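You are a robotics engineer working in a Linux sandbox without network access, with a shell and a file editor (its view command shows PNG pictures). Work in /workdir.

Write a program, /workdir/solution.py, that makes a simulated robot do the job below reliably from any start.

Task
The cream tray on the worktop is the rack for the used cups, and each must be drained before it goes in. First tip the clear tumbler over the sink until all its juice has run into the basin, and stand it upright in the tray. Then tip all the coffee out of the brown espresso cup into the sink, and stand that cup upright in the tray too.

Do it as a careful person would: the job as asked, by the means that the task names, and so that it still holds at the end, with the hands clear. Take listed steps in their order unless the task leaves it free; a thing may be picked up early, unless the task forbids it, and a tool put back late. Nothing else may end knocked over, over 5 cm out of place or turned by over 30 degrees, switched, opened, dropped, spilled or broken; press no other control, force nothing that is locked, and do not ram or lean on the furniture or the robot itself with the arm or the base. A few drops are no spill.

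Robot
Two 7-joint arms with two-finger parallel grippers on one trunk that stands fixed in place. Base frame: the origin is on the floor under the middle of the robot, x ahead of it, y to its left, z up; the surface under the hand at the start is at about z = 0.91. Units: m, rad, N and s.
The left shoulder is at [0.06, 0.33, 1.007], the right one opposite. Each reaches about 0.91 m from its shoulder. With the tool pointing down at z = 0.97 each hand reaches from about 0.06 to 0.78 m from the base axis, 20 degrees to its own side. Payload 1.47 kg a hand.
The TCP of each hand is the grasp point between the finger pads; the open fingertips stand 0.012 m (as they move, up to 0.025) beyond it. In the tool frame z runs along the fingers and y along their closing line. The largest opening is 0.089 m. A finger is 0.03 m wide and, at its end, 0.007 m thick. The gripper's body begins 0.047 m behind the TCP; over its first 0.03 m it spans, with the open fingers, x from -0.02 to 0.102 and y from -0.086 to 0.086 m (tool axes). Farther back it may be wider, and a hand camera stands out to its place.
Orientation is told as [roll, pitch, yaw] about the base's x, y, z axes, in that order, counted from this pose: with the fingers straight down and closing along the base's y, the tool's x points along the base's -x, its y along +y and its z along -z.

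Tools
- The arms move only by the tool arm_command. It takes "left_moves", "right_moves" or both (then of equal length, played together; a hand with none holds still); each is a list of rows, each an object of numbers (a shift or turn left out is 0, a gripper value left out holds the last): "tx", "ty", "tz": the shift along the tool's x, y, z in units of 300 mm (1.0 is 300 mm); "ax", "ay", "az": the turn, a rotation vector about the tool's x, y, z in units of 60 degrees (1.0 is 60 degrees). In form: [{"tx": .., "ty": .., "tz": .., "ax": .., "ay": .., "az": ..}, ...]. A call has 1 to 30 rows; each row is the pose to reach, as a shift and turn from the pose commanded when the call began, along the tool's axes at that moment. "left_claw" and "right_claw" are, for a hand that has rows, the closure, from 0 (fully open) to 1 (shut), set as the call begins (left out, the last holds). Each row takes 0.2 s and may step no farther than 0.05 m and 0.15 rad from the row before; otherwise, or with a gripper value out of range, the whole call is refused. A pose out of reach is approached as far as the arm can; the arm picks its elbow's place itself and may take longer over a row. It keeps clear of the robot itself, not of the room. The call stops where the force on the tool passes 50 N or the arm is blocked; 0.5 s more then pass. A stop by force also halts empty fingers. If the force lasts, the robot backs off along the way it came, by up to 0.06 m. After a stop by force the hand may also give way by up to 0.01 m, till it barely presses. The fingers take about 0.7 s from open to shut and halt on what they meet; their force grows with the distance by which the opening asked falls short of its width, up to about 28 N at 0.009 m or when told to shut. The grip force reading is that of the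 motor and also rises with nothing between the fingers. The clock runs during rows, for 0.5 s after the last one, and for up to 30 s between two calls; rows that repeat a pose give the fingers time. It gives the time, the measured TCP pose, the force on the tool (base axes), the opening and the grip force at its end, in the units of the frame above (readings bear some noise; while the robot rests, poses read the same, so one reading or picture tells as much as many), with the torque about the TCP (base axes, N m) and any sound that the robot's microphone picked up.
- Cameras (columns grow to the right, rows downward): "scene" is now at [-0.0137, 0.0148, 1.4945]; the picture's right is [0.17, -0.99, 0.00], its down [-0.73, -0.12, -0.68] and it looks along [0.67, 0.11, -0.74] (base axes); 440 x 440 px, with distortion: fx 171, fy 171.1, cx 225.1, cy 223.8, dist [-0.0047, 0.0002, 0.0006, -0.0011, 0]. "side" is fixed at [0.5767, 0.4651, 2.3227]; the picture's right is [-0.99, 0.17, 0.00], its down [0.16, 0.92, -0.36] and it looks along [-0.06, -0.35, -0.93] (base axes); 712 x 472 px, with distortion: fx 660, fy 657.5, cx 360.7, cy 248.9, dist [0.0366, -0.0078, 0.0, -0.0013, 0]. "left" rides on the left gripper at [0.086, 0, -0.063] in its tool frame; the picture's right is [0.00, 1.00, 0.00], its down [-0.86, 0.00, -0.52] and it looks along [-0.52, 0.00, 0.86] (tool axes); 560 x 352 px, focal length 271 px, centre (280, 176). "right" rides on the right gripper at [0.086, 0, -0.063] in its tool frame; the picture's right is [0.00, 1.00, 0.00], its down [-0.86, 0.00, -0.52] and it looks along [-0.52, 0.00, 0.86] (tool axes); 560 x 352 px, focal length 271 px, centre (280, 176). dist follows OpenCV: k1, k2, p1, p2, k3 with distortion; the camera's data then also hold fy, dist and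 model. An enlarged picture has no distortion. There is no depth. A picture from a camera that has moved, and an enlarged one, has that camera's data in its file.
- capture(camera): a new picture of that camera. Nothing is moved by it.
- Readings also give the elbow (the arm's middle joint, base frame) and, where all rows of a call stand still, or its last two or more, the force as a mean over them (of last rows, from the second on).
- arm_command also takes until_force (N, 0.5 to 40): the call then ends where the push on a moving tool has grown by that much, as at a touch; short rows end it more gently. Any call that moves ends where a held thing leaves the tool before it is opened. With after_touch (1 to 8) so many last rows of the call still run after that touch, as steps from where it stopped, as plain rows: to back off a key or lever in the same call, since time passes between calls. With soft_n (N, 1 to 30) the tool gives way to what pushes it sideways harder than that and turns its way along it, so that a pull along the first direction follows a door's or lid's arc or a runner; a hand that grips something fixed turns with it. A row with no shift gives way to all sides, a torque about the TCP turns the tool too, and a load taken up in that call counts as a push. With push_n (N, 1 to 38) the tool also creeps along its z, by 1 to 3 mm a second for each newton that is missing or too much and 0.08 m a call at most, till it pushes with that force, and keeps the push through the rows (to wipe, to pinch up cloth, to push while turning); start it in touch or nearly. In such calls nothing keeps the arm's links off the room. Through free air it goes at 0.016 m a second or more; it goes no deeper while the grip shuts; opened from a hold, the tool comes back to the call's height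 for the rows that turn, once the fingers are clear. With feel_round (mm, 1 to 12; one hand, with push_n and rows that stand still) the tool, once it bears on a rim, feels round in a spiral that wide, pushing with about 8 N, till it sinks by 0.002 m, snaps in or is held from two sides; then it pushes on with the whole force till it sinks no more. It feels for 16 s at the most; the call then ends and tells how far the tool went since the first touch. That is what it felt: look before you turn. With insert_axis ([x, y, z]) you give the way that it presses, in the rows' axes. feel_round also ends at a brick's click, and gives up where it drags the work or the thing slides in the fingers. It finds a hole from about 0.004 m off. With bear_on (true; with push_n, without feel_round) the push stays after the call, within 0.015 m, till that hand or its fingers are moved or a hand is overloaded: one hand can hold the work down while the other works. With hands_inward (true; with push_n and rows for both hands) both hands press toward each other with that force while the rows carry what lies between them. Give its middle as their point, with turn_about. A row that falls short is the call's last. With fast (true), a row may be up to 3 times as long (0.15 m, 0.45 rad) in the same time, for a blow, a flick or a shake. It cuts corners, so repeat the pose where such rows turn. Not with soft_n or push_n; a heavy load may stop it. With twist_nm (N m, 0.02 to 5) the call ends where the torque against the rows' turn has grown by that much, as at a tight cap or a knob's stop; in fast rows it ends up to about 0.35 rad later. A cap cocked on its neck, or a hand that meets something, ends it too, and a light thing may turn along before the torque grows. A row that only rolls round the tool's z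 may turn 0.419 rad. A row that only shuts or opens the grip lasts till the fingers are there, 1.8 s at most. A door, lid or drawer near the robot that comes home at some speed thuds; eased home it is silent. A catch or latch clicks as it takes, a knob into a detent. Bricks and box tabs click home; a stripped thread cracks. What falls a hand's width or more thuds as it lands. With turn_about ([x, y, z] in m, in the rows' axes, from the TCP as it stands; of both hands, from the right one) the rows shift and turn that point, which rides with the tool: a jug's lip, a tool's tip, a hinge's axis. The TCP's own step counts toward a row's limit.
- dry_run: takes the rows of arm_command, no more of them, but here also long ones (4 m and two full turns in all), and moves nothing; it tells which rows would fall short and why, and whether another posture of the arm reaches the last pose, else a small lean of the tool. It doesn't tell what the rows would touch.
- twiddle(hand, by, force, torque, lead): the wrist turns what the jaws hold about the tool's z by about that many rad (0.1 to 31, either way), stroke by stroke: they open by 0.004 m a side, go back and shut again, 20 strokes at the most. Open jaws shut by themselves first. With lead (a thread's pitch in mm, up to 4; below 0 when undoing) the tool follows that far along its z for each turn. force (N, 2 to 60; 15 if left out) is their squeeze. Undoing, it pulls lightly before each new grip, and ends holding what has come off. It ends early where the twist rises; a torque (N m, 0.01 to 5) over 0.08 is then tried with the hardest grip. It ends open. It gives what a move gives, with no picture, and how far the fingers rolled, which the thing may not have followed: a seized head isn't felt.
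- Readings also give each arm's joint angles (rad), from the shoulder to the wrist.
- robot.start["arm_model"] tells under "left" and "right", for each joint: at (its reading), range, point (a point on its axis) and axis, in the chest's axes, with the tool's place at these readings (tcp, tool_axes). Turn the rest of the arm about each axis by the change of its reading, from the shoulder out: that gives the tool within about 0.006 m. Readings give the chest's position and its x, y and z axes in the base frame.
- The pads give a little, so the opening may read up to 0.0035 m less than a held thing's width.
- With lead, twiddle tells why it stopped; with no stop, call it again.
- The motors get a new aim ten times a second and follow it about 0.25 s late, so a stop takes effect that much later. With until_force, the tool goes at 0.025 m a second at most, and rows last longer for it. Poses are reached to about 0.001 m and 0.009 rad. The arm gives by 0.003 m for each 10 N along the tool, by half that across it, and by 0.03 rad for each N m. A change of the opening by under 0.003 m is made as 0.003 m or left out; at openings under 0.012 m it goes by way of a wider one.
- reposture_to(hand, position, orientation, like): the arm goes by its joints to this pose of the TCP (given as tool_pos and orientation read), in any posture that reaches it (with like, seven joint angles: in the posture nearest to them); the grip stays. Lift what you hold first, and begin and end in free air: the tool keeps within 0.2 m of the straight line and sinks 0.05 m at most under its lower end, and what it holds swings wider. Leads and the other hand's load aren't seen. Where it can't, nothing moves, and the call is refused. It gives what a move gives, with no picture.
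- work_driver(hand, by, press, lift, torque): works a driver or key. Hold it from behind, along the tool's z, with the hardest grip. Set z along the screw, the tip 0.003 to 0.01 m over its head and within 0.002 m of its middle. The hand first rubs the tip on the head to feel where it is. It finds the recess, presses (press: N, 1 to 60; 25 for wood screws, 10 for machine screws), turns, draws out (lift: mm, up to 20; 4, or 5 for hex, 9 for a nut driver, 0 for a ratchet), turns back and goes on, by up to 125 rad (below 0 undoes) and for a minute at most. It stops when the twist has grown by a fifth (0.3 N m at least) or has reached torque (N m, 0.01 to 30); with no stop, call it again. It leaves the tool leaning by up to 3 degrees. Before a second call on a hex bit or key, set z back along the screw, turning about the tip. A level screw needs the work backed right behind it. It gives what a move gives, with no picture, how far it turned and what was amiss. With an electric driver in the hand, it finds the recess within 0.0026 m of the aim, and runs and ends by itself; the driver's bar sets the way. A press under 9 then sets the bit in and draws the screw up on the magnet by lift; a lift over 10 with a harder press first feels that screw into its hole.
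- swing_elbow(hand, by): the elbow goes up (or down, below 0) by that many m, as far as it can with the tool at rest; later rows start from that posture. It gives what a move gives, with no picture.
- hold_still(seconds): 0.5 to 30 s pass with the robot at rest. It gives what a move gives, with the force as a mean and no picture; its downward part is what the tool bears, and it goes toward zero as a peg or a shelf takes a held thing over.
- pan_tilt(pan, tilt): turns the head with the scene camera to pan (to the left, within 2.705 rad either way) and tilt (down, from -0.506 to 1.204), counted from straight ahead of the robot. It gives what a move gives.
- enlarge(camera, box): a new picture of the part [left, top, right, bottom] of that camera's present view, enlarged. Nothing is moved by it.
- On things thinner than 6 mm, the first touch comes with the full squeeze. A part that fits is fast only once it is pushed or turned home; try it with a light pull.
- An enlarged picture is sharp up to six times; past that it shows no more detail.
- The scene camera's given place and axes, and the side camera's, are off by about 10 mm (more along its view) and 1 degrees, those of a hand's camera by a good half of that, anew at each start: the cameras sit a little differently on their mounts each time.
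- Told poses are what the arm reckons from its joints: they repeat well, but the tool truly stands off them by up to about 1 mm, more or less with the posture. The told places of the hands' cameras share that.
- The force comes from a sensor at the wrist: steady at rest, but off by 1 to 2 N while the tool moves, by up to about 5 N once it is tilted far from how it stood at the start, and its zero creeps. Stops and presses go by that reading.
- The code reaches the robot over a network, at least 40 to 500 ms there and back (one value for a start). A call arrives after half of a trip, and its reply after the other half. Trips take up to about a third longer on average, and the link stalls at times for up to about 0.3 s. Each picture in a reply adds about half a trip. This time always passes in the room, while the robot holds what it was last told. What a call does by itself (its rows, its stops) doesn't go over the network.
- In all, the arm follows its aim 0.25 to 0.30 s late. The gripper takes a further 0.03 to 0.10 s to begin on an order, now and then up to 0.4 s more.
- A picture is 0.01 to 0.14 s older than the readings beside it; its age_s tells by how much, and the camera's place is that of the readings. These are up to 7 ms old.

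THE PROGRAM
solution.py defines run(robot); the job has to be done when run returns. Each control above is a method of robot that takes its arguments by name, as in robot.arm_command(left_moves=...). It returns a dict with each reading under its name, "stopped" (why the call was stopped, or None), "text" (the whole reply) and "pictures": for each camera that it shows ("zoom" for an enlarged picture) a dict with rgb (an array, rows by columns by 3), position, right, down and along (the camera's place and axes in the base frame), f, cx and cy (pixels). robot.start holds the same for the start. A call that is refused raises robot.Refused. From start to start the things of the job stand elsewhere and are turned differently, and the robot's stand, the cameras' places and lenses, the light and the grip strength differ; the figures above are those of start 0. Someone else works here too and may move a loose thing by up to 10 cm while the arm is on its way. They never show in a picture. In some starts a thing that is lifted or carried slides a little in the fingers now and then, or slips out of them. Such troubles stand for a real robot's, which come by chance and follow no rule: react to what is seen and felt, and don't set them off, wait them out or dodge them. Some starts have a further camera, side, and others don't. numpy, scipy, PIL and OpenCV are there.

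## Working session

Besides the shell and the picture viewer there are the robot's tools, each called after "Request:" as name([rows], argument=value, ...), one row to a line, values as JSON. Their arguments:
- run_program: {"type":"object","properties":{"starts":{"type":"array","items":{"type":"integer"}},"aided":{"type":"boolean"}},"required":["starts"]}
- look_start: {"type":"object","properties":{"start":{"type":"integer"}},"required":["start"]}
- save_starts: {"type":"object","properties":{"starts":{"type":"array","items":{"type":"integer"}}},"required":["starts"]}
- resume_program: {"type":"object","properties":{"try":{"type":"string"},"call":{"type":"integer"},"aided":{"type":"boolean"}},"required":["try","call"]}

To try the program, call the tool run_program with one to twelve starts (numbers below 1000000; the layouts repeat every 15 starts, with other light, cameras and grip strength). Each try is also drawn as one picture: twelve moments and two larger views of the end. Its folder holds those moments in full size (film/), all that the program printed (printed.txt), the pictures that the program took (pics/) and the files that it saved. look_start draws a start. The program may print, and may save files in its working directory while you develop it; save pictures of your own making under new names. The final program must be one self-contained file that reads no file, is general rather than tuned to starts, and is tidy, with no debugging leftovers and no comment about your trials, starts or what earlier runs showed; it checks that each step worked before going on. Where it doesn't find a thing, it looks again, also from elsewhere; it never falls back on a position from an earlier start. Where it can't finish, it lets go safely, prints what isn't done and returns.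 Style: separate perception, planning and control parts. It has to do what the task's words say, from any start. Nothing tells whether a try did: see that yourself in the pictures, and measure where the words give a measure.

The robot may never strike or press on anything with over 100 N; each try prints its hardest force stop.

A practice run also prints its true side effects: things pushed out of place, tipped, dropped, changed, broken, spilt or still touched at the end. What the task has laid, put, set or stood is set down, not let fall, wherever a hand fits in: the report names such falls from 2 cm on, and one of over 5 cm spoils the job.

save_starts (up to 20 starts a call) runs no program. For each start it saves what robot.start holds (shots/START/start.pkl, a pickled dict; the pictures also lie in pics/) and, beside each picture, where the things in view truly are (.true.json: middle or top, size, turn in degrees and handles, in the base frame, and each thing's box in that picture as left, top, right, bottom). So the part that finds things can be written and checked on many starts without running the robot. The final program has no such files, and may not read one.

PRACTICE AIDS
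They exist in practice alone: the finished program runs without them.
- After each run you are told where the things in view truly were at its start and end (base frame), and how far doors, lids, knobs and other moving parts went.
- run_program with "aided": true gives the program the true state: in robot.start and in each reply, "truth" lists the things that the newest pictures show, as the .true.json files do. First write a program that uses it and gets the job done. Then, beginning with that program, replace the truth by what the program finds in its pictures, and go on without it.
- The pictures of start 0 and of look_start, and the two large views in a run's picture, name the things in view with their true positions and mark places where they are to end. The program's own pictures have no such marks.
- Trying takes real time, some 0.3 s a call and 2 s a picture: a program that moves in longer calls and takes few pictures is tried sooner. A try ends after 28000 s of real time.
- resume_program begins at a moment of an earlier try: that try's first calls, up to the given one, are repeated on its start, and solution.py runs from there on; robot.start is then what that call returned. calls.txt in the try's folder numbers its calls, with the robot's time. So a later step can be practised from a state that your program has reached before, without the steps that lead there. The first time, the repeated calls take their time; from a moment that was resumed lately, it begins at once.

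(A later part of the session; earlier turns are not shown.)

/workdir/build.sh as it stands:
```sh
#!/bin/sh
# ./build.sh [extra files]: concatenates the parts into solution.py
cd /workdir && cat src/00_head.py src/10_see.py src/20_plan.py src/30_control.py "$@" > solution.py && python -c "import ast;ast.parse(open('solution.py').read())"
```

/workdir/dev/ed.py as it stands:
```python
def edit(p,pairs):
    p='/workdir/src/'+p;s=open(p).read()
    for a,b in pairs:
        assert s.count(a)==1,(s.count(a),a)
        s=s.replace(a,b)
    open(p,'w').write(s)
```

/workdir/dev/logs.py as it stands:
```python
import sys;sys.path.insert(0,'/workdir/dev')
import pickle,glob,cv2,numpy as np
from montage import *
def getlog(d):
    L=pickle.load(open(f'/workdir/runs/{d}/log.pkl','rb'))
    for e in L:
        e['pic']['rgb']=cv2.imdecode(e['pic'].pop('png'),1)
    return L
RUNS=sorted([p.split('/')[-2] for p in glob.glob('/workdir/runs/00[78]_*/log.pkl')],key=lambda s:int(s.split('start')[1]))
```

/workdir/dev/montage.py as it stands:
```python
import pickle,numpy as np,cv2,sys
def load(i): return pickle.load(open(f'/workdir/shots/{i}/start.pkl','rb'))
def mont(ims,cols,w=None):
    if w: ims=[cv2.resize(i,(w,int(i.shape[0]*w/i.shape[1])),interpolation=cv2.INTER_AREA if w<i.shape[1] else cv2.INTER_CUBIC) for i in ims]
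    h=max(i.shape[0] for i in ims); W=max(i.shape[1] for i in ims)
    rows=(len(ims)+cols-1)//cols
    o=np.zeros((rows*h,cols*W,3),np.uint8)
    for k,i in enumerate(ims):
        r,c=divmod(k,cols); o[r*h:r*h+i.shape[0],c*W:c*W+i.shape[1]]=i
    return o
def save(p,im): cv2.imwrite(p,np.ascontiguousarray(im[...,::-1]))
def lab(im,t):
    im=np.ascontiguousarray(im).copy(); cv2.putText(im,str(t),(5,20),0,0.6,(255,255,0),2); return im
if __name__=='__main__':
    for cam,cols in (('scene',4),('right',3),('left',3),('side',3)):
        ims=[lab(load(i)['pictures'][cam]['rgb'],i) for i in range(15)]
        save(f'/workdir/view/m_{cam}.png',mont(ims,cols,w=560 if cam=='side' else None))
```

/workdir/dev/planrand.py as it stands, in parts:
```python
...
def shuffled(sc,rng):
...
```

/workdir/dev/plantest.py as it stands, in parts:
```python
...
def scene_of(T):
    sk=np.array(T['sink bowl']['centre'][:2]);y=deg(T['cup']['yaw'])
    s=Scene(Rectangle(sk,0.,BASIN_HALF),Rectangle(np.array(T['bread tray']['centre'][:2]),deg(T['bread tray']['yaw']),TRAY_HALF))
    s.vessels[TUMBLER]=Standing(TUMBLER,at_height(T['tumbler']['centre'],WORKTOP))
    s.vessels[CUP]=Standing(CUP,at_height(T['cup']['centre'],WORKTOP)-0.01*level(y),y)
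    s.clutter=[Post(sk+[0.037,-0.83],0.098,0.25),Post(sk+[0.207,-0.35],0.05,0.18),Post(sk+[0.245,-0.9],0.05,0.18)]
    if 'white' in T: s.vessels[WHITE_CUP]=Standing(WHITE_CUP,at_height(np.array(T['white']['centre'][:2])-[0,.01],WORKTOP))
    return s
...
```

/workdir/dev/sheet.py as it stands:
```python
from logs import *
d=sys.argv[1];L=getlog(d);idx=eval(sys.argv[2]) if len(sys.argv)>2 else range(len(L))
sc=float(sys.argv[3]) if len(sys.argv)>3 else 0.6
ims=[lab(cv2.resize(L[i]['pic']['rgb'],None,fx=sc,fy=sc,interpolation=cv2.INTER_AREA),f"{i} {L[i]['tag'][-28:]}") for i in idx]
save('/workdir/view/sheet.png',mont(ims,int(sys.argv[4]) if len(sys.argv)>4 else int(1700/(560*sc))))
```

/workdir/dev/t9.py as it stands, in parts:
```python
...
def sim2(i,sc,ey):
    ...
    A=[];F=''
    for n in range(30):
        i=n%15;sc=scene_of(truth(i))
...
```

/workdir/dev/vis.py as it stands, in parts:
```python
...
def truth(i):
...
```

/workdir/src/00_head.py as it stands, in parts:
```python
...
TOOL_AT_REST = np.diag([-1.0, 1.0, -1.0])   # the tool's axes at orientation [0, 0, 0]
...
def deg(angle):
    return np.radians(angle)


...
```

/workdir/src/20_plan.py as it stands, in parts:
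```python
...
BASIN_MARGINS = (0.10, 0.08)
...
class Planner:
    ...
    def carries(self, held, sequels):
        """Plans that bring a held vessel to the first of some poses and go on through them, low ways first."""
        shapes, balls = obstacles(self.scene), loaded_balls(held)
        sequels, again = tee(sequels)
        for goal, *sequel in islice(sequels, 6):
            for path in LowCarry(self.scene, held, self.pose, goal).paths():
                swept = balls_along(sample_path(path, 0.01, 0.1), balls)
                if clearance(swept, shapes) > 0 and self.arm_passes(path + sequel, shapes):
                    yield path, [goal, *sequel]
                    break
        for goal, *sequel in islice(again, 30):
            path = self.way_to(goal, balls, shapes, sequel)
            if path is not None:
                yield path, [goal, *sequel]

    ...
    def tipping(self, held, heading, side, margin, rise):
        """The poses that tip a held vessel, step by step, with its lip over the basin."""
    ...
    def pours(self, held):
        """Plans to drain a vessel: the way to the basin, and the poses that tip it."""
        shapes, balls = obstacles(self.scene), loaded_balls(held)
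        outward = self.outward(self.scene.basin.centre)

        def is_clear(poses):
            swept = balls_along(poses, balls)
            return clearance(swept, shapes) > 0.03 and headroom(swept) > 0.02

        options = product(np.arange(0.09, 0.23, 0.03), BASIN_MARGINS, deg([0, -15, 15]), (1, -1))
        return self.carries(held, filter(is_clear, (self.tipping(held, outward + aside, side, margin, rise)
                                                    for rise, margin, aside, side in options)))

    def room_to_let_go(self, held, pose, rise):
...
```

```bash
cd /workdir/dev && python - <<'E'
from ed import edit
edit('20_plan.py',[
('''        options = product(np.arange(0.09, 0.23, 0.03), BASIN_MARGINS, deg([0, -15, 15]), (1, -1))
        return self.carries(held, filter(is_clear, (self.tipping(held, outward + aside, side, margin, rise)
                                                    for rise, margin, aside, side in options)))
''','''        # With the fingers turned 30 degrees away from the side of the lip, the wrist never goes straight.
        options = sorted((rise / 0.03 - margin / 0.04 + abs(away - 30) / 25, outward - side * deg(away), side, margin, rise)
                         for rise, margin, away, side in product(np.arange(0.09, 0.23, 0.03), BASIN_MARGINS, (30, 0), (1, -1)))
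        return self.carries(held, filter(is_clear, (self.tipping(held, *option) for _, *option in options)))
'''),
("islice(sequels, 6)","islice(sequels, 10)"),
])
E
sed -i 's/for n in range(30):/for n in range(*eval(sys.argv[2])):/' t9.py
(timeout 550 python t9.py "[-0.40]" "(0,50)" > /tmp/a.txt 2>&1 & timeout 550 python t9.py "[-0.40]" "(50,100)" > /tmp/b.txt 2>&1; wait); cat /tmp/a.txt /tmp/b.txt; cd ..; ./build.sh dev/probe.py
```

```text
-0.4 [ 0.4  -0.89  0.1   2.1  -0.2   1.38  0.48] fail  
   med [0.07 0.12 0.08 0.06] p90 [0.11 0.14 0.19 0.06] max [0.16 0.39 0.32 0.1 ] high 6
-0.4 [ 0.4  -0.89  0.1   2.1  -0.2   1.38  0.48] fail  
   med [0.07 0.12 0.08 0.06] p90 [0.12 0.15 0.17 0.06] max [0.16 0.39 0.4  0.1 ] high 6
```

```bash
cd /workdir/dev && python - <<'E'
from t9 import *
for n in range(50):
    i=n%15;sc=scene_of(truth(i))
    if n>=15: sc=shuffled(sc,np.random.default_rng(n+100))[0]
    f,R,q0=sim2(i,sc,-0.40)
    if max(r[3] for r in R)>0.06: print(n,i,np.round(R,2).tolist())
E
```

```text
4 4 [[0.07, 0.12, 0.07, 0.07], [0.07, 0.11, 0.15, 0.06]]
12 12 [[0.08, 0.12, 0.06, 0.1], [0.07, 0.11, 0.05, 0.06]]
34 4 [[0.07, 0.12, 0.08, 0.07], [0.1, 0.11, 0.23, 0.06]]
35 5 [[0.06, 0.13, 0.08, 0.07], [0.12, 0.39, 0.09, 0.06]]
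42 12 [[0.08, 0.11, 0.06, 0.1], [0.07, 0.11, 0.05, 0.06]]
49 4 [[0.07, 0.13, 0.06, 0.07], [0.07, 0.11, 0.15, 0.06]]
```

Request:
run_program(starts=[15,18,19,20,21,24], aided=true)

```text
start 15: the program ran to its end; ended at 179 s after 99 calls; force stops 0; side effects: none; picture: runs/011_start15/film.png
truly, at the start (base frame, m): tumbler middle [0.383, -0.214, 0.956], turned -18.0 degrees; sink bowl middle [0.583, 0.3, 0.752], turned -90.0 degrees; bread tray middle [0.692, -0.204, 0.93], turned 0.0 degrees; espresso cup middle [0.398, -0.002, 0.939], turned 170.0 degrees; espresso cup middle [0.339, -0.411, 0.939], turned 90.0 degrees; tap spout middle [0.739, 0.3, 1.182], turned to 0.0 degrees (shut 0.0, open 60.0)
truly, at the end (base frame, m): tumbler middle [0.752, -0.201, 0.96], turned -17.0 degrees; sink bowl middle [0.583, 0.3, 0.752], turned -90.0 degrees; bread tray middle [0.692, -0.204, 0.93], turned 0.0 degrees; espresso cup middle [0.624, -0.199, 0.943], turned 159.0 degrees; soap dispenser pump middle [0.79, -0.04, 1.068], slid to -0.0 (shut 0.0, open 0.013); espresso cup middle [0.339, -0.411, 0.939], turned 90.0 degrees; soap dispenser middle [0.79, -0.05, 0.978], turned -90.0 degrees; kettle middle [0.62, -0.563, 1.024], turned -90.0 degrees; kettle base middle [0.62, -0.532, 0.921], turned -90.0 degrees
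truly, parts that move: tap spout turns from 0 (shut) to 60 (open) degrees: 0 at the start, 0 to 0 on the way, 0 at the end; kettle lid turns from 0 (shut) to 82 (open) degrees: -0 at the start, -0 to -0 on the way, -0 at the end; soap dispenser pump slides from 0 (shut) to 13 (open) mm: -0 at the start, -0 to -0 on the way, -0 at the end; top drawer slides from 0 (shut) to 475 (open) mm: 0 at the start, 0 to 0 on the way, 0 at the end; kettle switch turns from 0 (shut) to 14 (open) degrees: 0 at the start, 0 to 0 on the way, 0 at the end; second drawer slides from 0 (shut) to 475 (open) mm: 0 at the start, 0 to 0 on the way, 0 at the end; tap lever turns from 0 (shut) to 40 (open) degrees: -0 at the start, -0 to -0 on the way, -0 at the end

start 18: the program ran to its end; ended at 170 s after 100 calls; force stops 0; side effects: none; picture: runs/011_start18/film.png
truly, at the start (base frame, m): tumbler middle [0.381, -0.2, 0.956], turned -102.0 degrees; sink bowl middle [0.633, 0.35, 0.752], turned -90.0 degrees; bread tray middle [0.624, -0.104, 0.93], turned 37.0 degrees; espresso cup middle [0.386, -0.024, 0.939], turned -111.0 degrees; espresso cup middle [0.345, -0.361, 0.939], turned 90.0 degrees
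truly, at the end (base frame, m): tumbler middle [0.672, -0.065, 0.96], turned -88.0 degrees; sink bowl middle [0.633, 0.35, 0.752], turned -90.0 degrees; bread tray middle [0.624, -0.104, 0.93], turned 37.0 degrees; espresso cup middle [0.566, -0.14, 0.943], turned -165.0 degrees; kettle lid middle [0.671, -0.485, 1.125], turned to -0.0 degrees (shut 0.0, open 82.0); espresso cup middle [0.345, -0.361, 0.939], turned 90.0 degrees; kettle middle [0.67, -0.513, 1.024], turned -90.0 degrees; kettle switch middle [0.574, -0.537, 0.948], turned to 0.0 degrees (shut 0.0, open 14.0); kettle base middle [0.67, -0.482, 0.921], turned -90.0 degrees; soap dispenser pump middle [0.84, 0.01, 1.068], slid to -0.0 (shut 0.0, open 0.013)
truly, parts that move: kettle lid turns from 0 (shut) to 82 (open) degrees: -0 at the start, -0 to -0 on the way, -0 at the end; kettle switch turns from 0 (shut) to 14 (open) degrees: 0 at the start, 0 to 0 on the way, 0 at the end; soap dispenser pump slides from 0 (shut) to 13 (open) mm: -0 at the start, -0 to -0 on the way, -0 at the end; top drawer slides from 0 (shut) to 475 (open) mm: 0 at the start, 0 to 0 on the way, 0 at the end; second drawer slides from 0 (shut) to 475 (open) mm: 0 at the start, 0 to 0 on the way, 0 at the end; tap lever turns from 0 (shut) to 40 (open) degrees: -0 at the start, -0 to -0 on the way, -0 at the end; tap spout turns from 0 (shut) to 60 (open) degrees: 0 at the start, 0 to 0 on the way, 0 at the end

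start 19: the program ran to its end; ended at 191 s after 118 calls; force stops 0; side effects: none; picture: runs/011_start19/film.png
truly, at the start (base frame, m): tumbler middle [0.373, -0.104, 0.956], turned -142.0 degrees; sink bowl middle [0.583, 0.3, 0.752], turned -90.0 degrees; bread tray middle [0.579, -0.258, 0.93], turned 82.0 degrees; espresso cup middle [0.496, -0.009, 0.939], turned -61.0 degrees; espresso cup middle [0.37, -0.442, 0.939], turned 90.0 degrees; kettle lid middle [0.621, -0.535, 1.125], turned to -0.0 degrees (shut 0.0, open 82.0); kettle middle [0.62, -0.563, 1.024], turned -90.0 degrees; kettle switch middle [0.524, -0.587, 0.948], turned to 0.0 degrees (shut 0.0, open 14.0); kettle base middle [0.62, -0.532, 0.921], turned -90.0 degrees; top drawer middle [0.514, -0.428, 0.787], slid to 0.0 (shut 0.0, open 0.475)
truly, at the end (base frame, m): tumbler middle [0.587, -0.2, 0.96], turned -149.0 degrees; sink bowl middle [0.583, 0.3, 0.752], turned -90.0 degrees; bread tray middle [0.579, -0.258, 0.93], turned 82.0 degrees; espresso cup middle [0.578, -0.32, 0.943], turned -5.0 degrees; kettle lid middle [0.621, -0.535, 1.125], turned to -0.0 degrees (shut 0.0, open 82.0); soap dispenser pump middle [0.79, -0.04, 1.068], slid to -0.0 (shut 0.0, open 0.013); espresso cup middle [0.37, -0.442, 0.939], turned 90.0 degrees; soap dispenser middle [0.79, -0.05, 0.978], turned -90.0 degrees; kettle middle [0.62, -0.563, 1.024], turned -90.0 degrees; kettle base middle [0.62, -0.532, 0.921], turned -90.0 degrees
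truly, parts that move: kettle lid turns from 0 (shut) to 82 (open) degrees: -0 at the start, -0 to -0 on the way, -0 at the end; kettle switch turns from 0 (shut) to 14 (open) degrees: 0 at the start, 0 to 0 on the way, 0 at the end; top drawer slides from 0 (shut) to 475 (open) mm: 0 at the start, 0 to 0 on the way, 0 at the end; soap dispenser pump slides from 0 (shut) to 13 (open) mm: -0 at the start, -0 to -0 on the way, -0 at the end; tap lever turns from 0 (shut) to 40 (open) degrees: -0 at the start, -0 to -0 on the way, -0 at the end; tap spout turns from 0 (shut) to 60 (open) degrees: 0 at the start, 0 to 0 on the way, 0 at the end; second drawer slides from 0 (shut) to 475 (open) mm: 0 at the start, 0 to 0 on the way, 0 at the end
Trying again: the espresso cup slid in the fingers.

start 20: the program ran to its end; ended at 229 s after 128 calls; force stops 0; side effects: none; picture: runs/011_start20/film.png
truly, at the start (base frame, m): tumbler middle [0.511, -0.482, 0.956], turned 92.0 degrees; sink bowl middle [0.633, 0.3, 0.752], turned -90.0 degrees; bread tray middle [0.754, -0.251, 0.93], turned -9.0 degrees; espresso cup middle [0.534, -0.013, 0.939], turned 66.0 degrees; espresso cup middle [0.42, -0.454, 0.939], turned 90.0 degrees; kettle switch middle [0.574, -0.587, 0.948], turned to 0.0 degrees (shut 0.0, open 14.0); kettle lid middle [0.671, -0.535, 1.125], turned to -0.0 degrees (shut 0.0, open 82.0); kettle middle [0.67, -0.563, 1.024], turned -90.0 degrees
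truly, at the end (base frame, m): tumbler middle [0.818, -0.255, 0.96], turned 95.0 degrees; sink bowl middle [0.633, 0.3, 0.752], turned -90.0 degrees; bread tray middle [0.754, -0.251, 0.93], turned -9.0 degrees; espresso cup middle [0.688, -0.235, 0.943], turned 25.0 degrees; kettle lid middle [0.671, -0.535, 1.125], turned to -0.0 degrees (shut 0.0, open 82.0); espresso cup middle [0.42, -0.454, 0.939], turned 90.0 degrees; soap dispenser pump middle [0.84, -0.04, 1.068], slid to -0.0 (shut 0.0, open 0.013); kettle middle [0.67, -0.563, 1.024], turned -90.0 degrees
truly, parts that move: kettle switch turns from 0 (shut) to 14 (open) degrees: 0 at the start, 0 to 0 on the way, 0 at the end; kettle lid turns from 0 (shut) to 82 (open) degrees: -0 at the start, -0 to -0 on the way, -0 at the end; soap dispenser pump slides from 0 (shut) to 13 (open) mm: -0 at the start, -0 to -0 on the way, -0 at the end; top drawer slides from 0 (shut) to 475 (open) mm: 0 at the start, 0 to 0 on the way, 0 at the end; second drawer slides from 0 (shut) to 475 (open) mm: 0 at the start, 0 to 0 on the way, 0 at the end; tap lever turns from 0 (shut) to 40 (open) degrees: -0 at the start, -0 to -0 on the way, -0 at the end; tap spout turns from 0 (shut) to 60 (open) degrees: 0 at the start, 0 to 0 on the way, 0 at the end
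Trying again: the right hand was stopped (stopped in row 7 (right hand): the held thing left the tool; the commanded pose is now the measured one).

start 21: the program ran to its end; ended at 196 s after 122 calls; force stops 0; side effects: none; picture: runs/011_start21/film.png
truly, at the start (base frame, m): tumbler middle [0.422, -0.334, 0.956], turned -28.0 degrees; sink bowl middle [0.633, 0.3, 0.752], turned -90.0 degrees; bread tray middle [0.667, -0.225, 0.93], turned -12.0 degrees; espresso cup middle [0.467, -0.029, 0.939], turned -72.0 degrees; espresso cup middle [0.42, -0.464, 0.939], turned 90.0 degrees
truly, at the end (base frame, m): tumbler middle [0.724, -0.237, 0.96], turned -19.0 degrees; sink bowl middle [0.633, 0.3, 0.752], turned -90.0 degrees; bread tray middle [0.667, -0.225, 0.93], turned -12.0 degrees; espresso cup middle [0.601, -0.219, 0.943], turned -125.0 degrees; kettle lid middle [0.671, -0.535, 1.125], turned to -0.0 degrees (shut 0.0, open 82.0); espresso cup middle [0.42, -0.464, 0.939], turned 90.0 degrees; soap dispenser pump middle [0.84, -0.04, 1.068], slid to -0.0 (shut 0.0, open 0.013); kettle middle [0.67, -0.563, 1.024], turned -90.0 degrees
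truly, parts that move: kettle lid turns from 0 (shut) to 82 (open) degrees: -0 at the start, -0 to -0 on the way, -0 at the end; soap dispenser pump slides from 0 (shut) to 13 (open) mm: -0 at the start, -0 to -0 on the way, -0 at the end; top drawer slides from 0 (shut) to 475 (open) mm: 0 at the start, 0 to 0 on the way, 0 at the end; kettle switch turns from 0 (shut) to 14 (open) degrees: 0 at the start, 0 to 0 on the way, 0 at the end; second drawer slides from 0 (shut) to 475 (open) mm: 0 at the start, 0 to 0 on the way, 0 at the end; tap lever turns from 0 (shut) to 40 (open) degrees: -0 at the start, -0 to -0 on the way, -0 at the end; tap spout turns from 0 (shut) to 60 (open) degrees: 0 at the start, 0 to 0 on the way, 0 at the end
Trying again: the espresso cup slid in the fingers.

start 24: the program ran to its end; ended at 79 s after 47 calls; force stops 0; side effects: water glass broken; water glass was dropped, not set down; picture: runs/011_start24/film.png
truly, at the start (base frame, m): tumbler middle [0.505, -0.138, 0.956], turned 53.0 degrees; sink bowl middle [0.634, 0.35, 0.752], turned -90.0 degrees; bread tray middle [0.696, -0.15, 0.93], turned 90.0 degrees; espresso cup middle [0.531, -0.025, 0.939], turned 24.0 degrees; espresso cup middle [0.486, -0.361, 0.939], turned 90.0 degrees
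truly, at the end (base frame, m): tumbler middle [-12.048, 253.314, -59.956], turned -125.0 degrees; sink bowl middle [0.634, 0.35, 0.752], turned -90.0 degrees; bread tray middle [0.696, -0.15, 0.93], turned 90.0 degrees; espresso cup middle [0.531, -0.025, 0.939], turned 24.0 degrees; espresso cup middle [0.486, -0.361, 0.939], turned 90.0 degrees
truly, parts that move: kettle lid turns from 0 (shut) to 82 (open) degrees: -0 at the start, -0 to -0 on the way, -0 at the end; kettle switch turns from 0 (shut) to 14 (open) degrees: 0 at the start, 0 to 0 on the way, 0 at the end; soap dispenser pump slides from 0 (shut) to 13 (open) mm: -0 at the start, -0 to -0 on the way, -0 at the end; top drawer slides from 0 (shut) to 475 (open) mm: 0 at the start, 0 to 0 on the way, 0 at the end; second drawer slides from 0 (shut) to 475 (open) mm: 0 at the start, 0 to 0 on the way, 0 at the end; tap lever turns from 0 (shut) to 40 (open) degrees: -0 at the start, -0 to -0 on the way, -0 at the end; tap spout turns from 0 (shut) to 60 (open) degrees: 0 at the start, 0 to 0 on the way, 0 at the end
Trying again: the right hand was stopped (stopped in row 7 (right hand): the held thing left the tool; the commanded pose is now the measured one).
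Stopped: the tumbler was not found standing.
Not done: the tumbler is not drained.
Not done: the espresso cup is not drained.
```

```bash
cd /workdir && cut -c1-260 runs/011_start24/log.txt | sed -n 12,48p; echo; grep -n -B14 -A16 "left the tool" runs/011_start20/log.txt | cut -c1-230 | head -60; python dev/sheet.py 011_start24 "[3,4,5,6,7,8,9,10,11]" 1 3
```

```text
22.0 take/grip [0.5027, -0.1392, 0.9763] F [1.0, -0.5, 1.7] g 0.0789 q [0.3, -0.3, 0.1, 2.6, -0.4, 0.2, 0.5]  
23.4 take [0.5022, -0.1398, 0.9909] F [0.7, 0.2, -4.1] g 0.0789 q [0.3, -0.3, 0.1, 2.6, -0.3, 0.3, 0.5]  
     #5 held [-0.5  0.1 -0.5] 0.93
     #5   [ 0.698 -0.149 -1.567] [('esp', [0.524, -0.031])]
26.6 drain/carry [0.4236, -0.0861, 0.9899] F [1.0, -0.4, -3.8] g 0.0789 q [0.4, -0.5, 0.3, 2.7, -0.3, 0.4, 0.7]  
     #6 held [-0.5  0.1 -0.6] 0.91
     #6   [ 0.698 -0.149 -1.567] [('esp', [0.523, -0.03])]
29.4 drain/carry [0.4231, 0.0115, 0.9904] F [1.2, 0.4, -4.4] g 0.0789 q [0.3, -0.3, 0.5, 2.4, -0.5, 0.4, 0.9]  
     #7 held [-0.6 -0.1 -0.3] 0.93
     #7   [ 0.698 -0.149 -1.567] [('esp', [0.523, -0.029])]
32.1 drain/carry [0.4912, 0.0745, 0.9912] F [1.1, 0.1, -3.8] g 0.0789 q [0.2, 0.1, 0.6, 2.1, -0.8, 0.5, 1.1]  
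     #8 held [-0.5 -0.  -0.4] 0.93
     #8   [ 0.698 -0.149 -1.567] []
34.8 drain/carry [0.5757, 0.1029, 0.9907] F [0.7, 0.2, -3.9] g 0.0789 q [0.3, 0.4, 0.6, 1.8, -0.8, 0.6, 1.0]  
     #9 held [-0.5  0.  -0.6] 0.93
     #9   [ 0.698 -0.149 -1.567] []
37.7 drain/carry [0.5827, 0.1843, 1.0103] F [1.1, -0.1, -3.6] g 0.0789 q [0.4, 0.6, 0.5, 1.4, -0.9, 0.8, 1.0]  
     #10 held [-0.5 -0.1 -0.3] 0.93
     #10   [ 0.698 -0.149 -1.567] []
45.0 drain/tip [0.6244, 0.2149, 1.0581] F [1.7, -0.1, -3.9] g 0.0784 q [0.5, 0.6, 0.4, 1.4, -1.7, 0.6, -0.4]  
47.0 drain/tip [0.6049, 0.2199, 1.0972] F [2.6, -0.5, -1.3] g 0.0 q [0.6, 0.5, 0.3, 1.5, -2.3, 0.8, -0.0] stopped in row 7 (right hand): the held thing left the tool; the commanded pose is now the measured one ['heard: crash']
53.0 drain/tip [0.5831, 0.1844, 1.0109] F [1.5, 0.1, -0.7] g 0.0 q [0.5, 0.6, 0.5, 1.4, -0.8, 0.8, 1.0]  
Trying again: the right hand was stopped (stopped in row 7 (right hand): the held thing left the tool; the commanded pose is now the measured one).
55.2 free_hand [0.5829, 0.1846, 1.1101] F [1.0, -0.1, -1.0] g 0.0 q [0.5, 0.6, 0.5, 1.2, -0.7, 1.0, 0.8]  
57.2 free_hand/grip [0.583, 0.1846, 1.1101] F [1.0, 0.1, -1.0] g 0.0888 q [0.5, 0.6, 0.5, 1.2, -0.7, 1.0, 0.8]  
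60.9 regroup [0.328, -0.2189, 1.261] F [0.5, -0.1, -0.4] g 0.0888 q [0.3, -0.9, 0.1, 2.1, -0.1, 1.4, 0.4]  
61.7 survey [0.3302, -0.2206, 1.26] F [1.0, 0.0, -0.6] g 0.0888 q [0.3, -0.9, 0.1, 2.1, -0.1, 1.4, 0.4]  
     #11   [ 0.697 -0.15  -1.569] [('esp', [0.522, -0.03]), ('whi', [0.486, -0.368])]
64.0 survey [0.5004, -0.2198, 1.2101] F [1.1, 0.2, -0.9] g 0.0888 q [0.2, -0.6, 0.1, 2.2, -0.2, 0.7, 0.4]  
     #12   [ 0.696 -0.151 -1.566] [('esp', [0.523, -0.032])]
66.7 survey [0.359, -0.0198, 1.2589] F [1.1, -0.1, -0.5] g 0.0888 q [0.4, -0.5, 0.4, 1.9, -0.1, 1.2, 0.5]  
     #13   [ 0.699 -0.149 -1.572] [('esp', [0.524, -0.03]), ('whi', [0.487, -0.369])]
70.3 survey [0.339, -0.4206, 1.2613] F [1.2, 0.1, -0.4] g 0.0888 q [0.2, -1.0, -0.2, 2.1, -0.3, 1.4, 0.2]  
     #14   [ 0.696 -0.14  -1.57 ] [('whi', [0.484, -0.369])]
73.8 survey [0.5001, -0.0589, 1.2295] F [1.3, -0.1, -1.1] g 0.0888 q [0.3, -0.4, 0.3, 2.0, -0.3, 0.8, 0.6]  
     #15   [ 0.697 -0.15  -1.568] [('esp', [0.524, -0.03]), ('whi', [0.487, -0.37])]
76.5 survey [0.2693, -0.151, 1.2799] F [0.9, -0.1, -0.4] g 0.0888 q [0.4, -0.7, 0.3, 1.8, -0.1, 1.7, 0.6]  

2-8.4  [0.33, -0.2208, 1.2599] F [-0.2, -0.2, -0.1] g 0.0887 q [-0.8, -0.6, 0.6, 1.5, 0.4, 2.1, 3.0]  
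3-12.4 reposture_to {'hand': 'right', 'position': [0.33, -0.22, 1.26], 'orientation': [0.0, 0.6108652381980155, 3.141592653589793], 'like': [0.4, -0.89, 0.1, 2.1, -0.2, 1.38, 0.48]} q [0.4, -0.9, 0.1, 2.1, -0.2, 1.4, 0.5] 
4-13.4 survey [0.3299, -0.22, 1.2596] F [0.0, -0.2, 0.0] g 0.0887 q [0.4, -0.9, 0.1, 2.1, -0.2, 1.4, 0.5]  
5-     #1 CHANGE DOUBT None [('tum', [0.508, -0.473]), ('whi', [0.42, -0.459]), ('esp', [0.53, -0.022])]
6-17.1 survey [0.4997, -0.2197, 1.2098] F [0.0, -0.3, 0.1] g 0.0887 q [0.3, -0.6, 0.0, 2.2, -0.3, 0.8, 0.5]  
7-     #2 CHANGE  [ 0.754 -0.249 -0.151] [('tum', [0.512, -0.473]), ('esp', [0.531, -0.022])]
8-21.0 take/approach [0.4808, -0.4718, 1.0491] F [0.4, 0.0, 0.1] g 0.0887 q [0.3, -0.7, -0.7, 2.7, -0.4, 0.3, -0.1]  
9-     #3   [ 0.754 -0.249 -0.151] [('tum', [0.511, -0.481])]
10-26.9 take [0.5074, -0.4811, 0.981] F [0.1, 0.0, 0.4] g 0.0887 q [0.2, -0.4, -0.7, 2.7, -0.4, -0.0, 0.0]  
11-     #4 held [ 0.1 -0.9  0.2] 1.00
12-29.3 take/grip [0.5074, -0.4811, 0.9803] F [0.3, 0.1, 0.4] g 0.0772 q [0.2, -0.4, -0.7, 2.7, -0.4, -0.0, 0.0]  
13-31.0 take [0.508, -0.4812, 0.9958] F [0.2, -0.1, -3.1] g 0.0772 q [0.2, -0.4, -0.6, 2.7, -0.4, 0.1, 0.0]  
14-     #5 held [ 0.2 -0.3  1. ] 0.92
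15-     #5   [ 0.754 -0.249 -0.151] []
16:34.6 drain/carry [0.5032, -0.4539, 1.0506] F [0.3, -0.1, 0.1] g 0.0 q [0.2, -0.6, -0.5, 2.6, -0.4, 0.3, 0.1] stopped in row 7 (right hand): the held thing left the tool; the commanded pose is now the measured one 
17:Trying again: the right hand was stopped (stopped in row 7 (right hand): the held thing left the tool; the commanded pose is now the measured one).
18-37.0 free_hand [0.5031, -0.4532, 1.1515] F [0.2, 0.0, 0.2] g 0.0 q [0.2, -0.7, -0.5, 2.4, -0.3, 0.6, 0.1]  
19-39.5 free_hand/grip [0.5031, -0.4534, 1.1511] F [0.2, -0.2, 0.0] g 0.0887 q [0.2, -0.7, -0.5, 2.4, -0.3, 0.6, 0.1]  
20-42.3 regroup [0.3302, -0.2196, 1.2595] F [0.3, -0.3, -0.1] g 0.0887 q [0.3, -0.9, 0.1, 2.1, -0.1, 1.4, 0.4]  
21-43.4 survey [0.3303, -0.22, 1.2603] F [0.3, -0.3, 0.0] g 0.0887 q [0.3, -0.9, 0.1, 2.1, -0.1, 1.4, 0.4]  
22-     #6 CHANGE  [ 0.754 -0.249 -0.151] [('tum', [0.518, -0.452]), ('whi', [0.421, -0.459]), ('esp', [0.531, -0.022])]
23-46.2 survey [0.5, -0.2207, 1.21] F [-0.1, -0.3, 0.1] g 0.0887 q [0.2, -0.6, 0.1, 2.2, -0.3, 0.7, 0.4]  
24-     #7   [ 0.754 -0.249 -0.15 ] [('tum', [0.522, -0.452]), ('esp', [0.531, -0.021])]
25-50.0 take/approach [0.4967, -0.4609, 1.0462] F [0.1, 0.0, 0.4] g 0.0887 q [0.5, -0.6, -0.9, 2.4, -0.1, 0.6, -0.6]  
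26-     #8   [ 0.754 -0.249 -0.15 ] [('tum', [0.522, -0.46])]
27-53.0 take/approach [0.4893, -0.4604, 1.0489] F [0.3, -0.2, 0.6] g 0.0887 q [0.2, -0.6, -0.6, 2.7, -0.2, 0.3, -0.2]  
28-     #9   [ 0.754 -0.249 -0.15 ] [('tum', [0.522, -0.46])]
29-58.3 take [0.5172, -0.4601, 0.9801] F [0.1, 0.0, 0.3] g 0.0887 q [0.4, -0.4, -0.8, 2.7, -0.1, 0.0, -0.3]  
30-     #10 held [-0.2 -0.4  0.1] 1.00
31-60.7 take/grip [0.5172, -0.4605, 0.9806] F [0.1, -0.3, 0.4] g 0.0789 q [0.4, -0.4, -0.8, 2.7, -0.1, 0.0, -0.3]  
32-62.3 take [0.5182, -0.4601, 0.9952] F [0.2, -0.2, -2.9] g 0.0789 q [0.4, -0.4, -0.7, 2.7, -0.1, 0.1, -0.3]  
33-     #11 held [-0.1 -0.1 -0.3] 0.96
```

View /workdir/view/sheet.png

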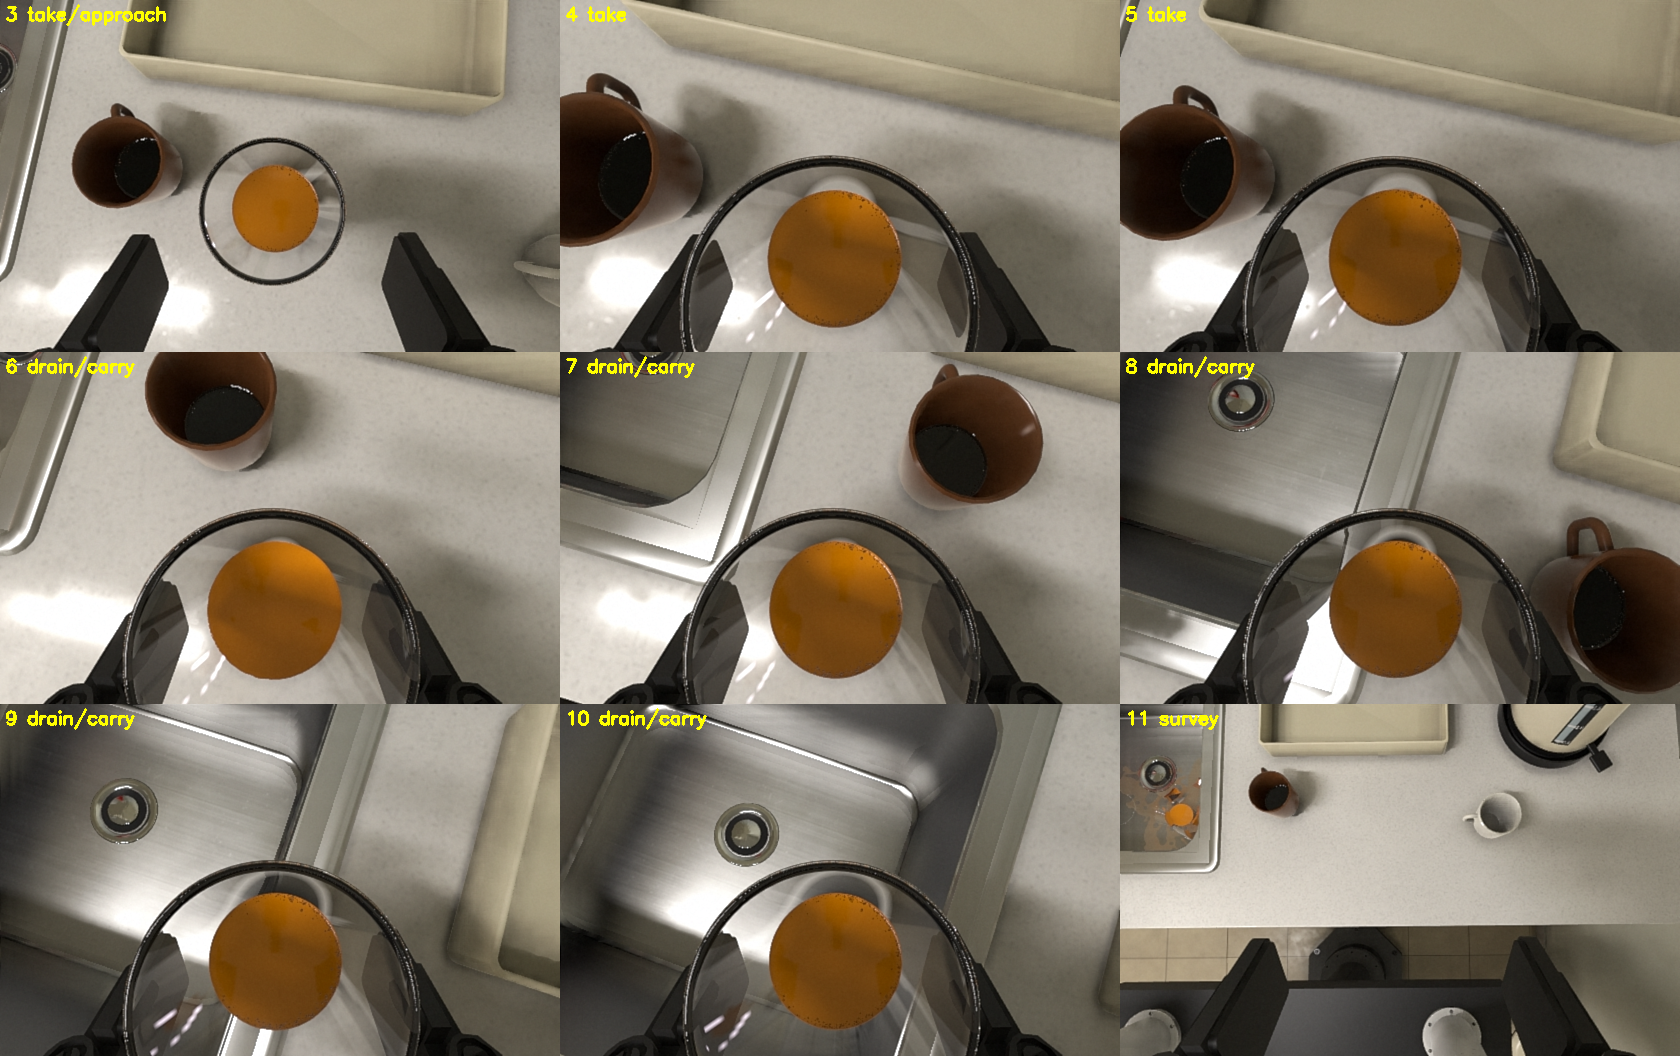

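```bash
cd /workdir/dev && cat > t14.py <<'E'
from t10 import *
import re
for d in sorted((p.split('/')[-2] for p in glob.glob(f'/workdir/runs/{sys.argv[1]}/log.pkl'))):
    L=getlog(d)
    for i,e in enumerate(L):
        if e['tag']=='drain' and e['held']:
            o=[]
            for k in (i-1,i):
                f=L[k];n='tumbler' if f['held'][0]=='tumbler' else 'cup';t=f['truth'].get(n);r=f['read']
                if t is None: o.append('-');continue
                R=Rotation.from_euler('xyz',r['right_orientation']).as_matrix()@TOOL_AT_REST
                o.append((np.array(t['centre'])-r['right_tool_pos'])@R)
                g=r['right_finger_gap'],r['right_grip_force']
                if k==i-1: g0=g
            print(d,n[:3],'pitch %.0f'%np.degrees(np.arccos(-R[2,2])),'gap',g0[0],g[0],'grip',g[1],'before',np.round(o[0]*1e3,1),'slide',np.round((o[1]-o[0])*1e3,1),{k:v for k,v in t.items() if k not in('name','centre','box','size','yaw','handles')})
E
python t14.py "01[01]_*"; python - <<'E'
from logs import *
L=getlog('011_start24');print(L[10]['read']['text']);print(L[10]['truth']['tumbler'])
E
```

```text
010_start0 tum pitch 45 gap 0.0772 0.0772 grip 27.2 before [-11.8  -0.2  16.9] slide [-0.4 -0.1  0.7] {'tilt': 0, 'foot_top_z': [0.945, 1.038]}
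010_start0 cup pitch 45 gap 0.0632 0.0632 grip 27.3 before [-13.5  -2.4   5.8] slide [0.  0.6 0.1] {'tilt': 0, 'foot_top_z': [0.945, 1.004]}
010_start1 tum pitch 45 gap 0.0785 0.0785 grip 26.6 before [-11.    0.1  16.9] slide [0.3 0.4 0.4] {'tilt': 0, 'foot_top_z': [0.944, 1.037]}
010_start1 cup pitch 45 gap 0.0632 0.0632 grip 26.3 before [-11.8   3.1   6.2] slide [ 0.2 -0.3  0.3] {'tilt': 0, 'foot_top_z': [0.945, 1.004]}
010_start12 tum pitch 45 gap 0.0772 0.0772 grip 27.5 before [-12.3   2.3  17.3] slide [ 0.2 -0.3  0.5] {'tilt': 0, 'foot_top_z': [0.944, 1.037]}
010_start12 cup pitch 45 gap 0.0615 0.0615 grip 27.1 before [ 1.   6.6 15.8] slide [-0.4 -0.7  0.1] {'tilt': 0, 'foot_top_z': [0.944, 1.003]}
010_start13 tum pitch 45 gap 0.0768 0.0763 grip 22.5 before [-10.   -0.5  20. ] slide [5.  0.6 7.1] {'tilt': 2, 'foot_top_z': [0.941, 1.036]}
010_start13 cup pitch 45 gap 0.0632 0.0629 grip 26.3 before [-12.7  -2.1   5.4] slide [1.4 1.5 1.5] {'tilt': 1, 'foot_top_z': [0.944, 1.004]}
010_start2 tum pitch 45 gap 0.0785 0.0785 grip 27.0 before [-11.9  -0.9  17.8] slide [ 0.   0.2 -0.8] {'tilt': 1, 'foot_top_z': [0.944, 1.037]}
010_start2 cup pitch 45 gap 0.0627 0.0627 grip 26.0 before [-13.1   2.4   5.4] slide [0.3 0.2 0.6] {'tilt': 0, 'foot_top_z': [0.945, 1.004]}
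010_start3 tum pitch 45 gap 0.0773 0.0773 grip 24.7 before [-12.6   1.4  19.4] slide [ 3.3 -0.2  1.5] {'tilt': 1, 'foot_top_z': [0.943, 1.037]}
010_start3 cup pitch 45 gap 0.0628 0.0623 grip 26.0 before [-11.6   5.3   5.9] slide [0.7 0.6 1.2] {'tilt': 1, 'foot_top_z': [0.946, 1.005]}
011_start15 tum pitch 37 gap 0.0776 0.0776 grip 27.3 before [-10.2  -0.6  17.7] slide [0.1 1.1 0.7] {'tilt': 0, 'foot_top_z': [0.945, 1.037]}
011_start15 cup pitch 37 gap 0.0624 0.0624 grip 27.2 before [-9.6 -3.7  3.9] slide [-0.5  0.1  0. ] {'tilt': 1, 'foot_top_z': [0.943, 1.003]}
011_start18 tum pitch 37 gap 0.0784 0.0784 grip 27.1 before [-8.5 -0.1 20.1] slide [-0.  -0.3  0.5] {'tilt': 1, 'foot_top_z': [0.943, 1.037]}
011_start18 cup pitch 37 gap 0.0629 0.0629 grip 27.2 before [-10.3   2.8   4.6] slide [ 0.3  0.6 -0.1] {'tilt': 1, 'foot_top_z': [0.945, 1.004]}
011_start19 tum pitch 37 gap 0.0784 0.0784 grip 27.3 before [-9.1 -0.1 19. ] slide [ 0.5  0.4 -0.1] {'tilt': 1, 'foot_top_z': [0.944, 1.037]}
011_start19 cup pitch 37 gap 0.062 0.062 grip 27.0 before [ 3.4  4.2 14.1] slide [ 2.   0.2 -3.3] {'tilt': 0, 'foot_top_z': [0.948, 1.007]}
011_start20 tum pitch 45 gap 0.0784 0.0775 grip 24.1 before [-14.8  -1.1  21.7] slide [1.4 0.2 1.8] {'tilt': 1, 'foot_top_z': [0.943, 1.036]}
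011_start20 cup pitch 37 gap 0.0621 0.0615 grip 26.2 before [ 4.3 -3.2 13.7] slide [ 3.3 -1.  -5.2] {'tilt': 2, 'foot_top_z': [0.949, 1.01]}
011_start21 tum pitch 37 gap 0.0772 0.0772 grip 27.6 before [-14.5   1.1  21.6] slide [ 2.6 -0.4  1.9] {'tilt': 2, 'foot_top_z': [0.937, 1.033]}
011_start21 cup pitch 37 gap 0.0625 0.0625 grip 26.7 before [-8.2  3.9  3.1] slide [0.1 0.7 0.7] {'tilt': 1, 'foot_top_z': [0.945, 1.004]}
time: 37.7
left_tool_pos: [0.2699, 0.5199, 1.2701]
left_orientation: [0.0, 0.0, 0.0]
left_wrist_force: [-0.1, 0.0, 0.0]
left_wrist_torque: [0.0, -0.01, 0.0]
left_finger_gap: 0.0888
left_grip_force: 0.0
left_joint angles: [1.295, -0.969, -0.531, 1.4, -0.761, 2.492, -2.817]
left_elbow: [0.0272, 0.5451, 1.2099]
right_tool_pos: [0.5827, 0.1843, 1.0103]
right_orientation: [0.005, 0.642, -2.784]
right_wrist_force: [1.1, -0.1, -3.6]
right_wrist_torque: [0.02, 0.1, 0.03]
right_finger_gap: 0.0789
right_grip_force: 20.6
right_joint angles: [0.447, 0.588, 0.538, 1.403, -0.857, 0.78, 0.965]
right_elbow: [0.2288, -0.2191, 1.226]
right joints allow a turn about the tool's z of: [2.269, -4.014]
chest position: [-0.0001, 0.0, 1.0069]
chest axes: [[1.0, 0.0, -0.0001], [0.0, 1.0, 0.0], [0.0001, 0.0, 1.0]]
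head pan, tilt: [0.225, 0.728]
{'name': 'tumbler', 'centre': [0.585, 0.186, 0.99], 'size': [0.08, 0.078, 0.092], 'yaw': 60.0, 'tilt': 0, 'foot_top_z': [0.944, 1.036]}
```

```bash
cd /workdir/dev && python - <<'E'
from logs import *
for d in ['011_start24','011_start20','011_start19','011_start21','010_start13','010_start3','011_start15']:
    L=getlog(d);print(d)
    print('   ',' '.join(('%d:%.1f/%.1f'%(i,e['read']['right_grip_force'],e['read']['right_finger_gap']*1e3))+('*' if e['tag']=='drain' else '') for i,e in enumerate(L) if e['held']))
E
grep -n -B3 -A3 "slid in" ../runs/01[01]_start{13,19,21}/log.txt 2>/dev/null | cut -c9-190
```

```text
011_start24
    5:20.8/78.9 6:21.2/78.9 7:21.1/78.9 8:21.5/78.9 9:20.8/78.9 10:20.6/78.9
011_start20
    5:28.4/77.2 11:27.6/78.9 12:27.6/78.9 13:27.8/78.9 14:27.8/78.9 15:27.7/78.9 16:27.3/78.9 17:27.1/78.9 18:26.7/78.4 19:24.1/77.5* 20:24.5/77.5 21:24.9/77.5 22:24.6/77.5 23:24.2/77.5 24:24.4/77.5 25:24.7/77.5 26:24.0/77.5 32:27.4/62.1 33:27.8/62.1 34:27.3/62.1 35:26.2/61.5* 36:22.9/60.4 37:26.6/60.0 38:25.3/59.2 39:25.5/59.2 40:24.3/59.2 41:25.0/59.2 42:24.7/59.2
011_start19
    5:27.5/78.4 6:27.7/78.4 7:27.4/78.4 8:27.8/78.4 9:27.9/78.4 10:27.3/78.4* 11:28.2/78.4 12:27.6/78.4 13:27.3/78.4 14:27.5/78.4 15:27.5/78.4 16:27.8/78.4 22:27.7/62.0 23:27.4/62.0 29:27.5/62.0 30:27.4/62.0 31:27.0/62.0 32:27.0/62.0* 33:27.5/62.0 34:27.0/62.0 35:27.6/62.0 36:27.0/62.0 37:27.6/62.0 38:27.2/62.0 39:27.1/62.0 40:27.7/62.0
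011_start21
    5:27.3/77.2 6:27.5/77.2 7:27.8/77.2 8:27.9/77.2 9:28.1/77.2 10:27.5/77.2 11:27.9/77.2 12:27.6/77.2* 13:27.8/77.2 14:27.5/77.2 15:28.0/77.2 16:28.0/77.2 17:27.9/77.2 18:27.5/77.2 24:27.9/62.7 25:26.2/62.0 26:25.8/62.0 32:27.5/62.5 33:27.4/62.5 34:27.9/62.5 35:26.7/62.5* 36:27.0/62.5 37:27.1/62.5 38:27.2/62.5 39:27.2/62.5 40:27.2/62.5 41:26.9/62.5
010_start13
    5:27.8/78.0 6:26.6/77.1 7:26.5/77.1 8:26.7/77.1 9:26.5/77.1 10:26.3/77.1 11:26.8/77.1 12:24.3/76.8 13:22.5/76.3* 14:22.5/76.3 21:27.0/77.1 22:27.6/77.1 23:27.1/77.1 24:27.6/76.8 25:27.4/76.8 26:27.4/76.8 27:27.6/76.8 28:27.7/76.8 32:27.7/63.2 33:27.3/63.2 34:27.7/63.2 35:27.7/63.2 36:27.7/63.2 37:26.3/62.9* 38:26.5/62.9 39:25.5/62.9 40:26.0/62.9 41:25.8/62.9 42:25.7/62.9 43:26.3/62.9 44:26.9/62.9
010_start3
    5:27.3/78.4 6:27.4/78.4 7:28.0/78.4 8:27.5/78.4 9:27.7/78.4 10:27.6/78.4 11:27.6/78.4 12:27.5/78.4 13:27.6/78.4 14:27.9/78.4 15:28.1/78.4 16:26.2/77.5 17:25.5/77.5 18:25.8/77.5 19:26.0/77.5 20:26.2/77.5 21:25.7/77.5 22:25.5/77.5 23:25.5/77.5 24:25.9/77.5 25:26.1/77.5 26:25.1/77.5 27:25.6/77.3 28:24.3/77.3 29:24.6/77.3 30:24.5/77.3 31:24.9/77.3 32:25.2/77.3 33:24.4/77.3 34:24.7/77.3 35:25.0/77.3 36:24.7/77.3* 37:24.6/77.3 38:24.3/77.3 39:24.7/77.3 40:24.7/77.3 41:25.1/77.3 46:28.0/62.8 47:27.8/62.8 48:28.1/62.8 54:27.1/62.8 55:27.8/62.8 56:28.3/62.8 57:27.9/62.8 58:26.0/62.3* 59:26.0/62.3 60:25.9/62.3 61:26.1/62.3 62:26.2/62.3 63:24.5/61.6 64:24.3/61.6 65:24.5/61.6 66:24.2/61.6 67:24.3/61.6 68:24.3/61.6 69:24.4/61.6 70:24.4/61.6
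011_start15
    5:27.4/77.6 6:27.8/77.6 7:27.9/77.6 8:26.9/77.6 9:27.6/77.6 10:27.3/77.6 11:27.3/77.6* 12:27.5/77.6 13:27.3/77.6 14:27.8/77.6 15:27.9/77.6 16:27.7/77.6 17:27.5/77.6 18:27.5/77.6 24:27.3/62.4 25:26.6/62.4 26:27.2/62.4 27:27.2/62.4 28:27.2/62.4* 29:26.7/62.4 30:26.7/62.4 31:26.8/62.4 32:27.1/62.4 33:26.6/62.4 34:27.0/62.4
010_start13/log.txt-42-     #13 held [ 8.7  9.4 -2. ] 1.00
010_start13/log.txt-43-     #13   [ 0.742 -0.038  1.494] []
010_start13/log.txt-44-     LIQ tumbler -0.052
010_start13/log.txt:45:Trying again: the tumbler slid in the fingers.
010_start13/log.txt-46-79.4 free_hand [0.4431, 0.2718, 0.9921] F [-0.1, -0.3, -2.7] g 0.0763 q [0.9, 0.4, 0.1, 1.7, -0.7, 0.2, 0.7]  
010_start13/log.txt-47-82.0 free_hand/lower [0.4427, 0.2728, 0.9817] F [-0.3, 0.1, -1.2] g 0.0763 q [0.9, 0.4, 0.1, 1.8, -0.7, 0.2, 0.8] stopped in row 8 (right hand): the force on t
010_start13/log.txt-48-     #14 held [0.  0.  0.1] 1.00

011_start19/log.txt-67-103.2 take [0.4886, 0.0008, 0.9636] F [0.3, 0.7, -1.4] g 0.062 q [0.2, 0.3, 0.8, 1.9, -0.9, 1.2, 1.9]  
011_start19/log.txt-68-     #22 held [ -3.5   2.4 -16.8] 0.92
011_start19/log.txt-69-     #22   [ 0.578 -0.26   1.438] []
011_start19/log.txt:70:Trying again: the espresso cup slid in the fingers.
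011_start19/log.txt-71-105.8 free_hand/lower [0.4886, 0.0008, 0.9636] F [0.8, 0.6, -1.1] g 0.062 q [0.2, 0.3, 0.7, 1.9, -0.9, 1.2, 1.9] stopped in row 3 (right hand): the force on th
011_start19/log.txt-72-     #23 held [-0.   0.   0.1] 0.96
011_start19/log.txt-73-     #23   [ 0.578 -0.26   1.438] []

011_start21/log.txt-76-112.4 drain/carry [0.5154, 0.0073, 0.9645] F [0.0, 0.7, 2.9] g 0.062 q [1.7, 0.1, -1.1, 2.2, 0.8, 0.3, -0.9]  
011_start21/log.txt-77-     #25 held [ -3.6  -4.8 -17.7] 0.98
011_start21/log.txt-78-     #25   [ 0.665 -0.224 -0.219] []
011_start21/log.txt:79:Trying again: the espresso cup slid in the fingers.
011_start21/log.txt-80-115.0 free_hand/lower [0.5156, 0.0072, 0.9644] F [0.2, 0.2, 0.7] g 0.062 q [1.7, 0.1, -1.1, 2.2, 0.8, 0.3, -0.9] stopped in row 2 (right hand): the force on th
011_start21/log.txt-81-     #26 held [-0.   0.1  0.3] 0.96
011_start21/log.txt-82-     #26   [ 0.665 -0.224 -0.219] []
```

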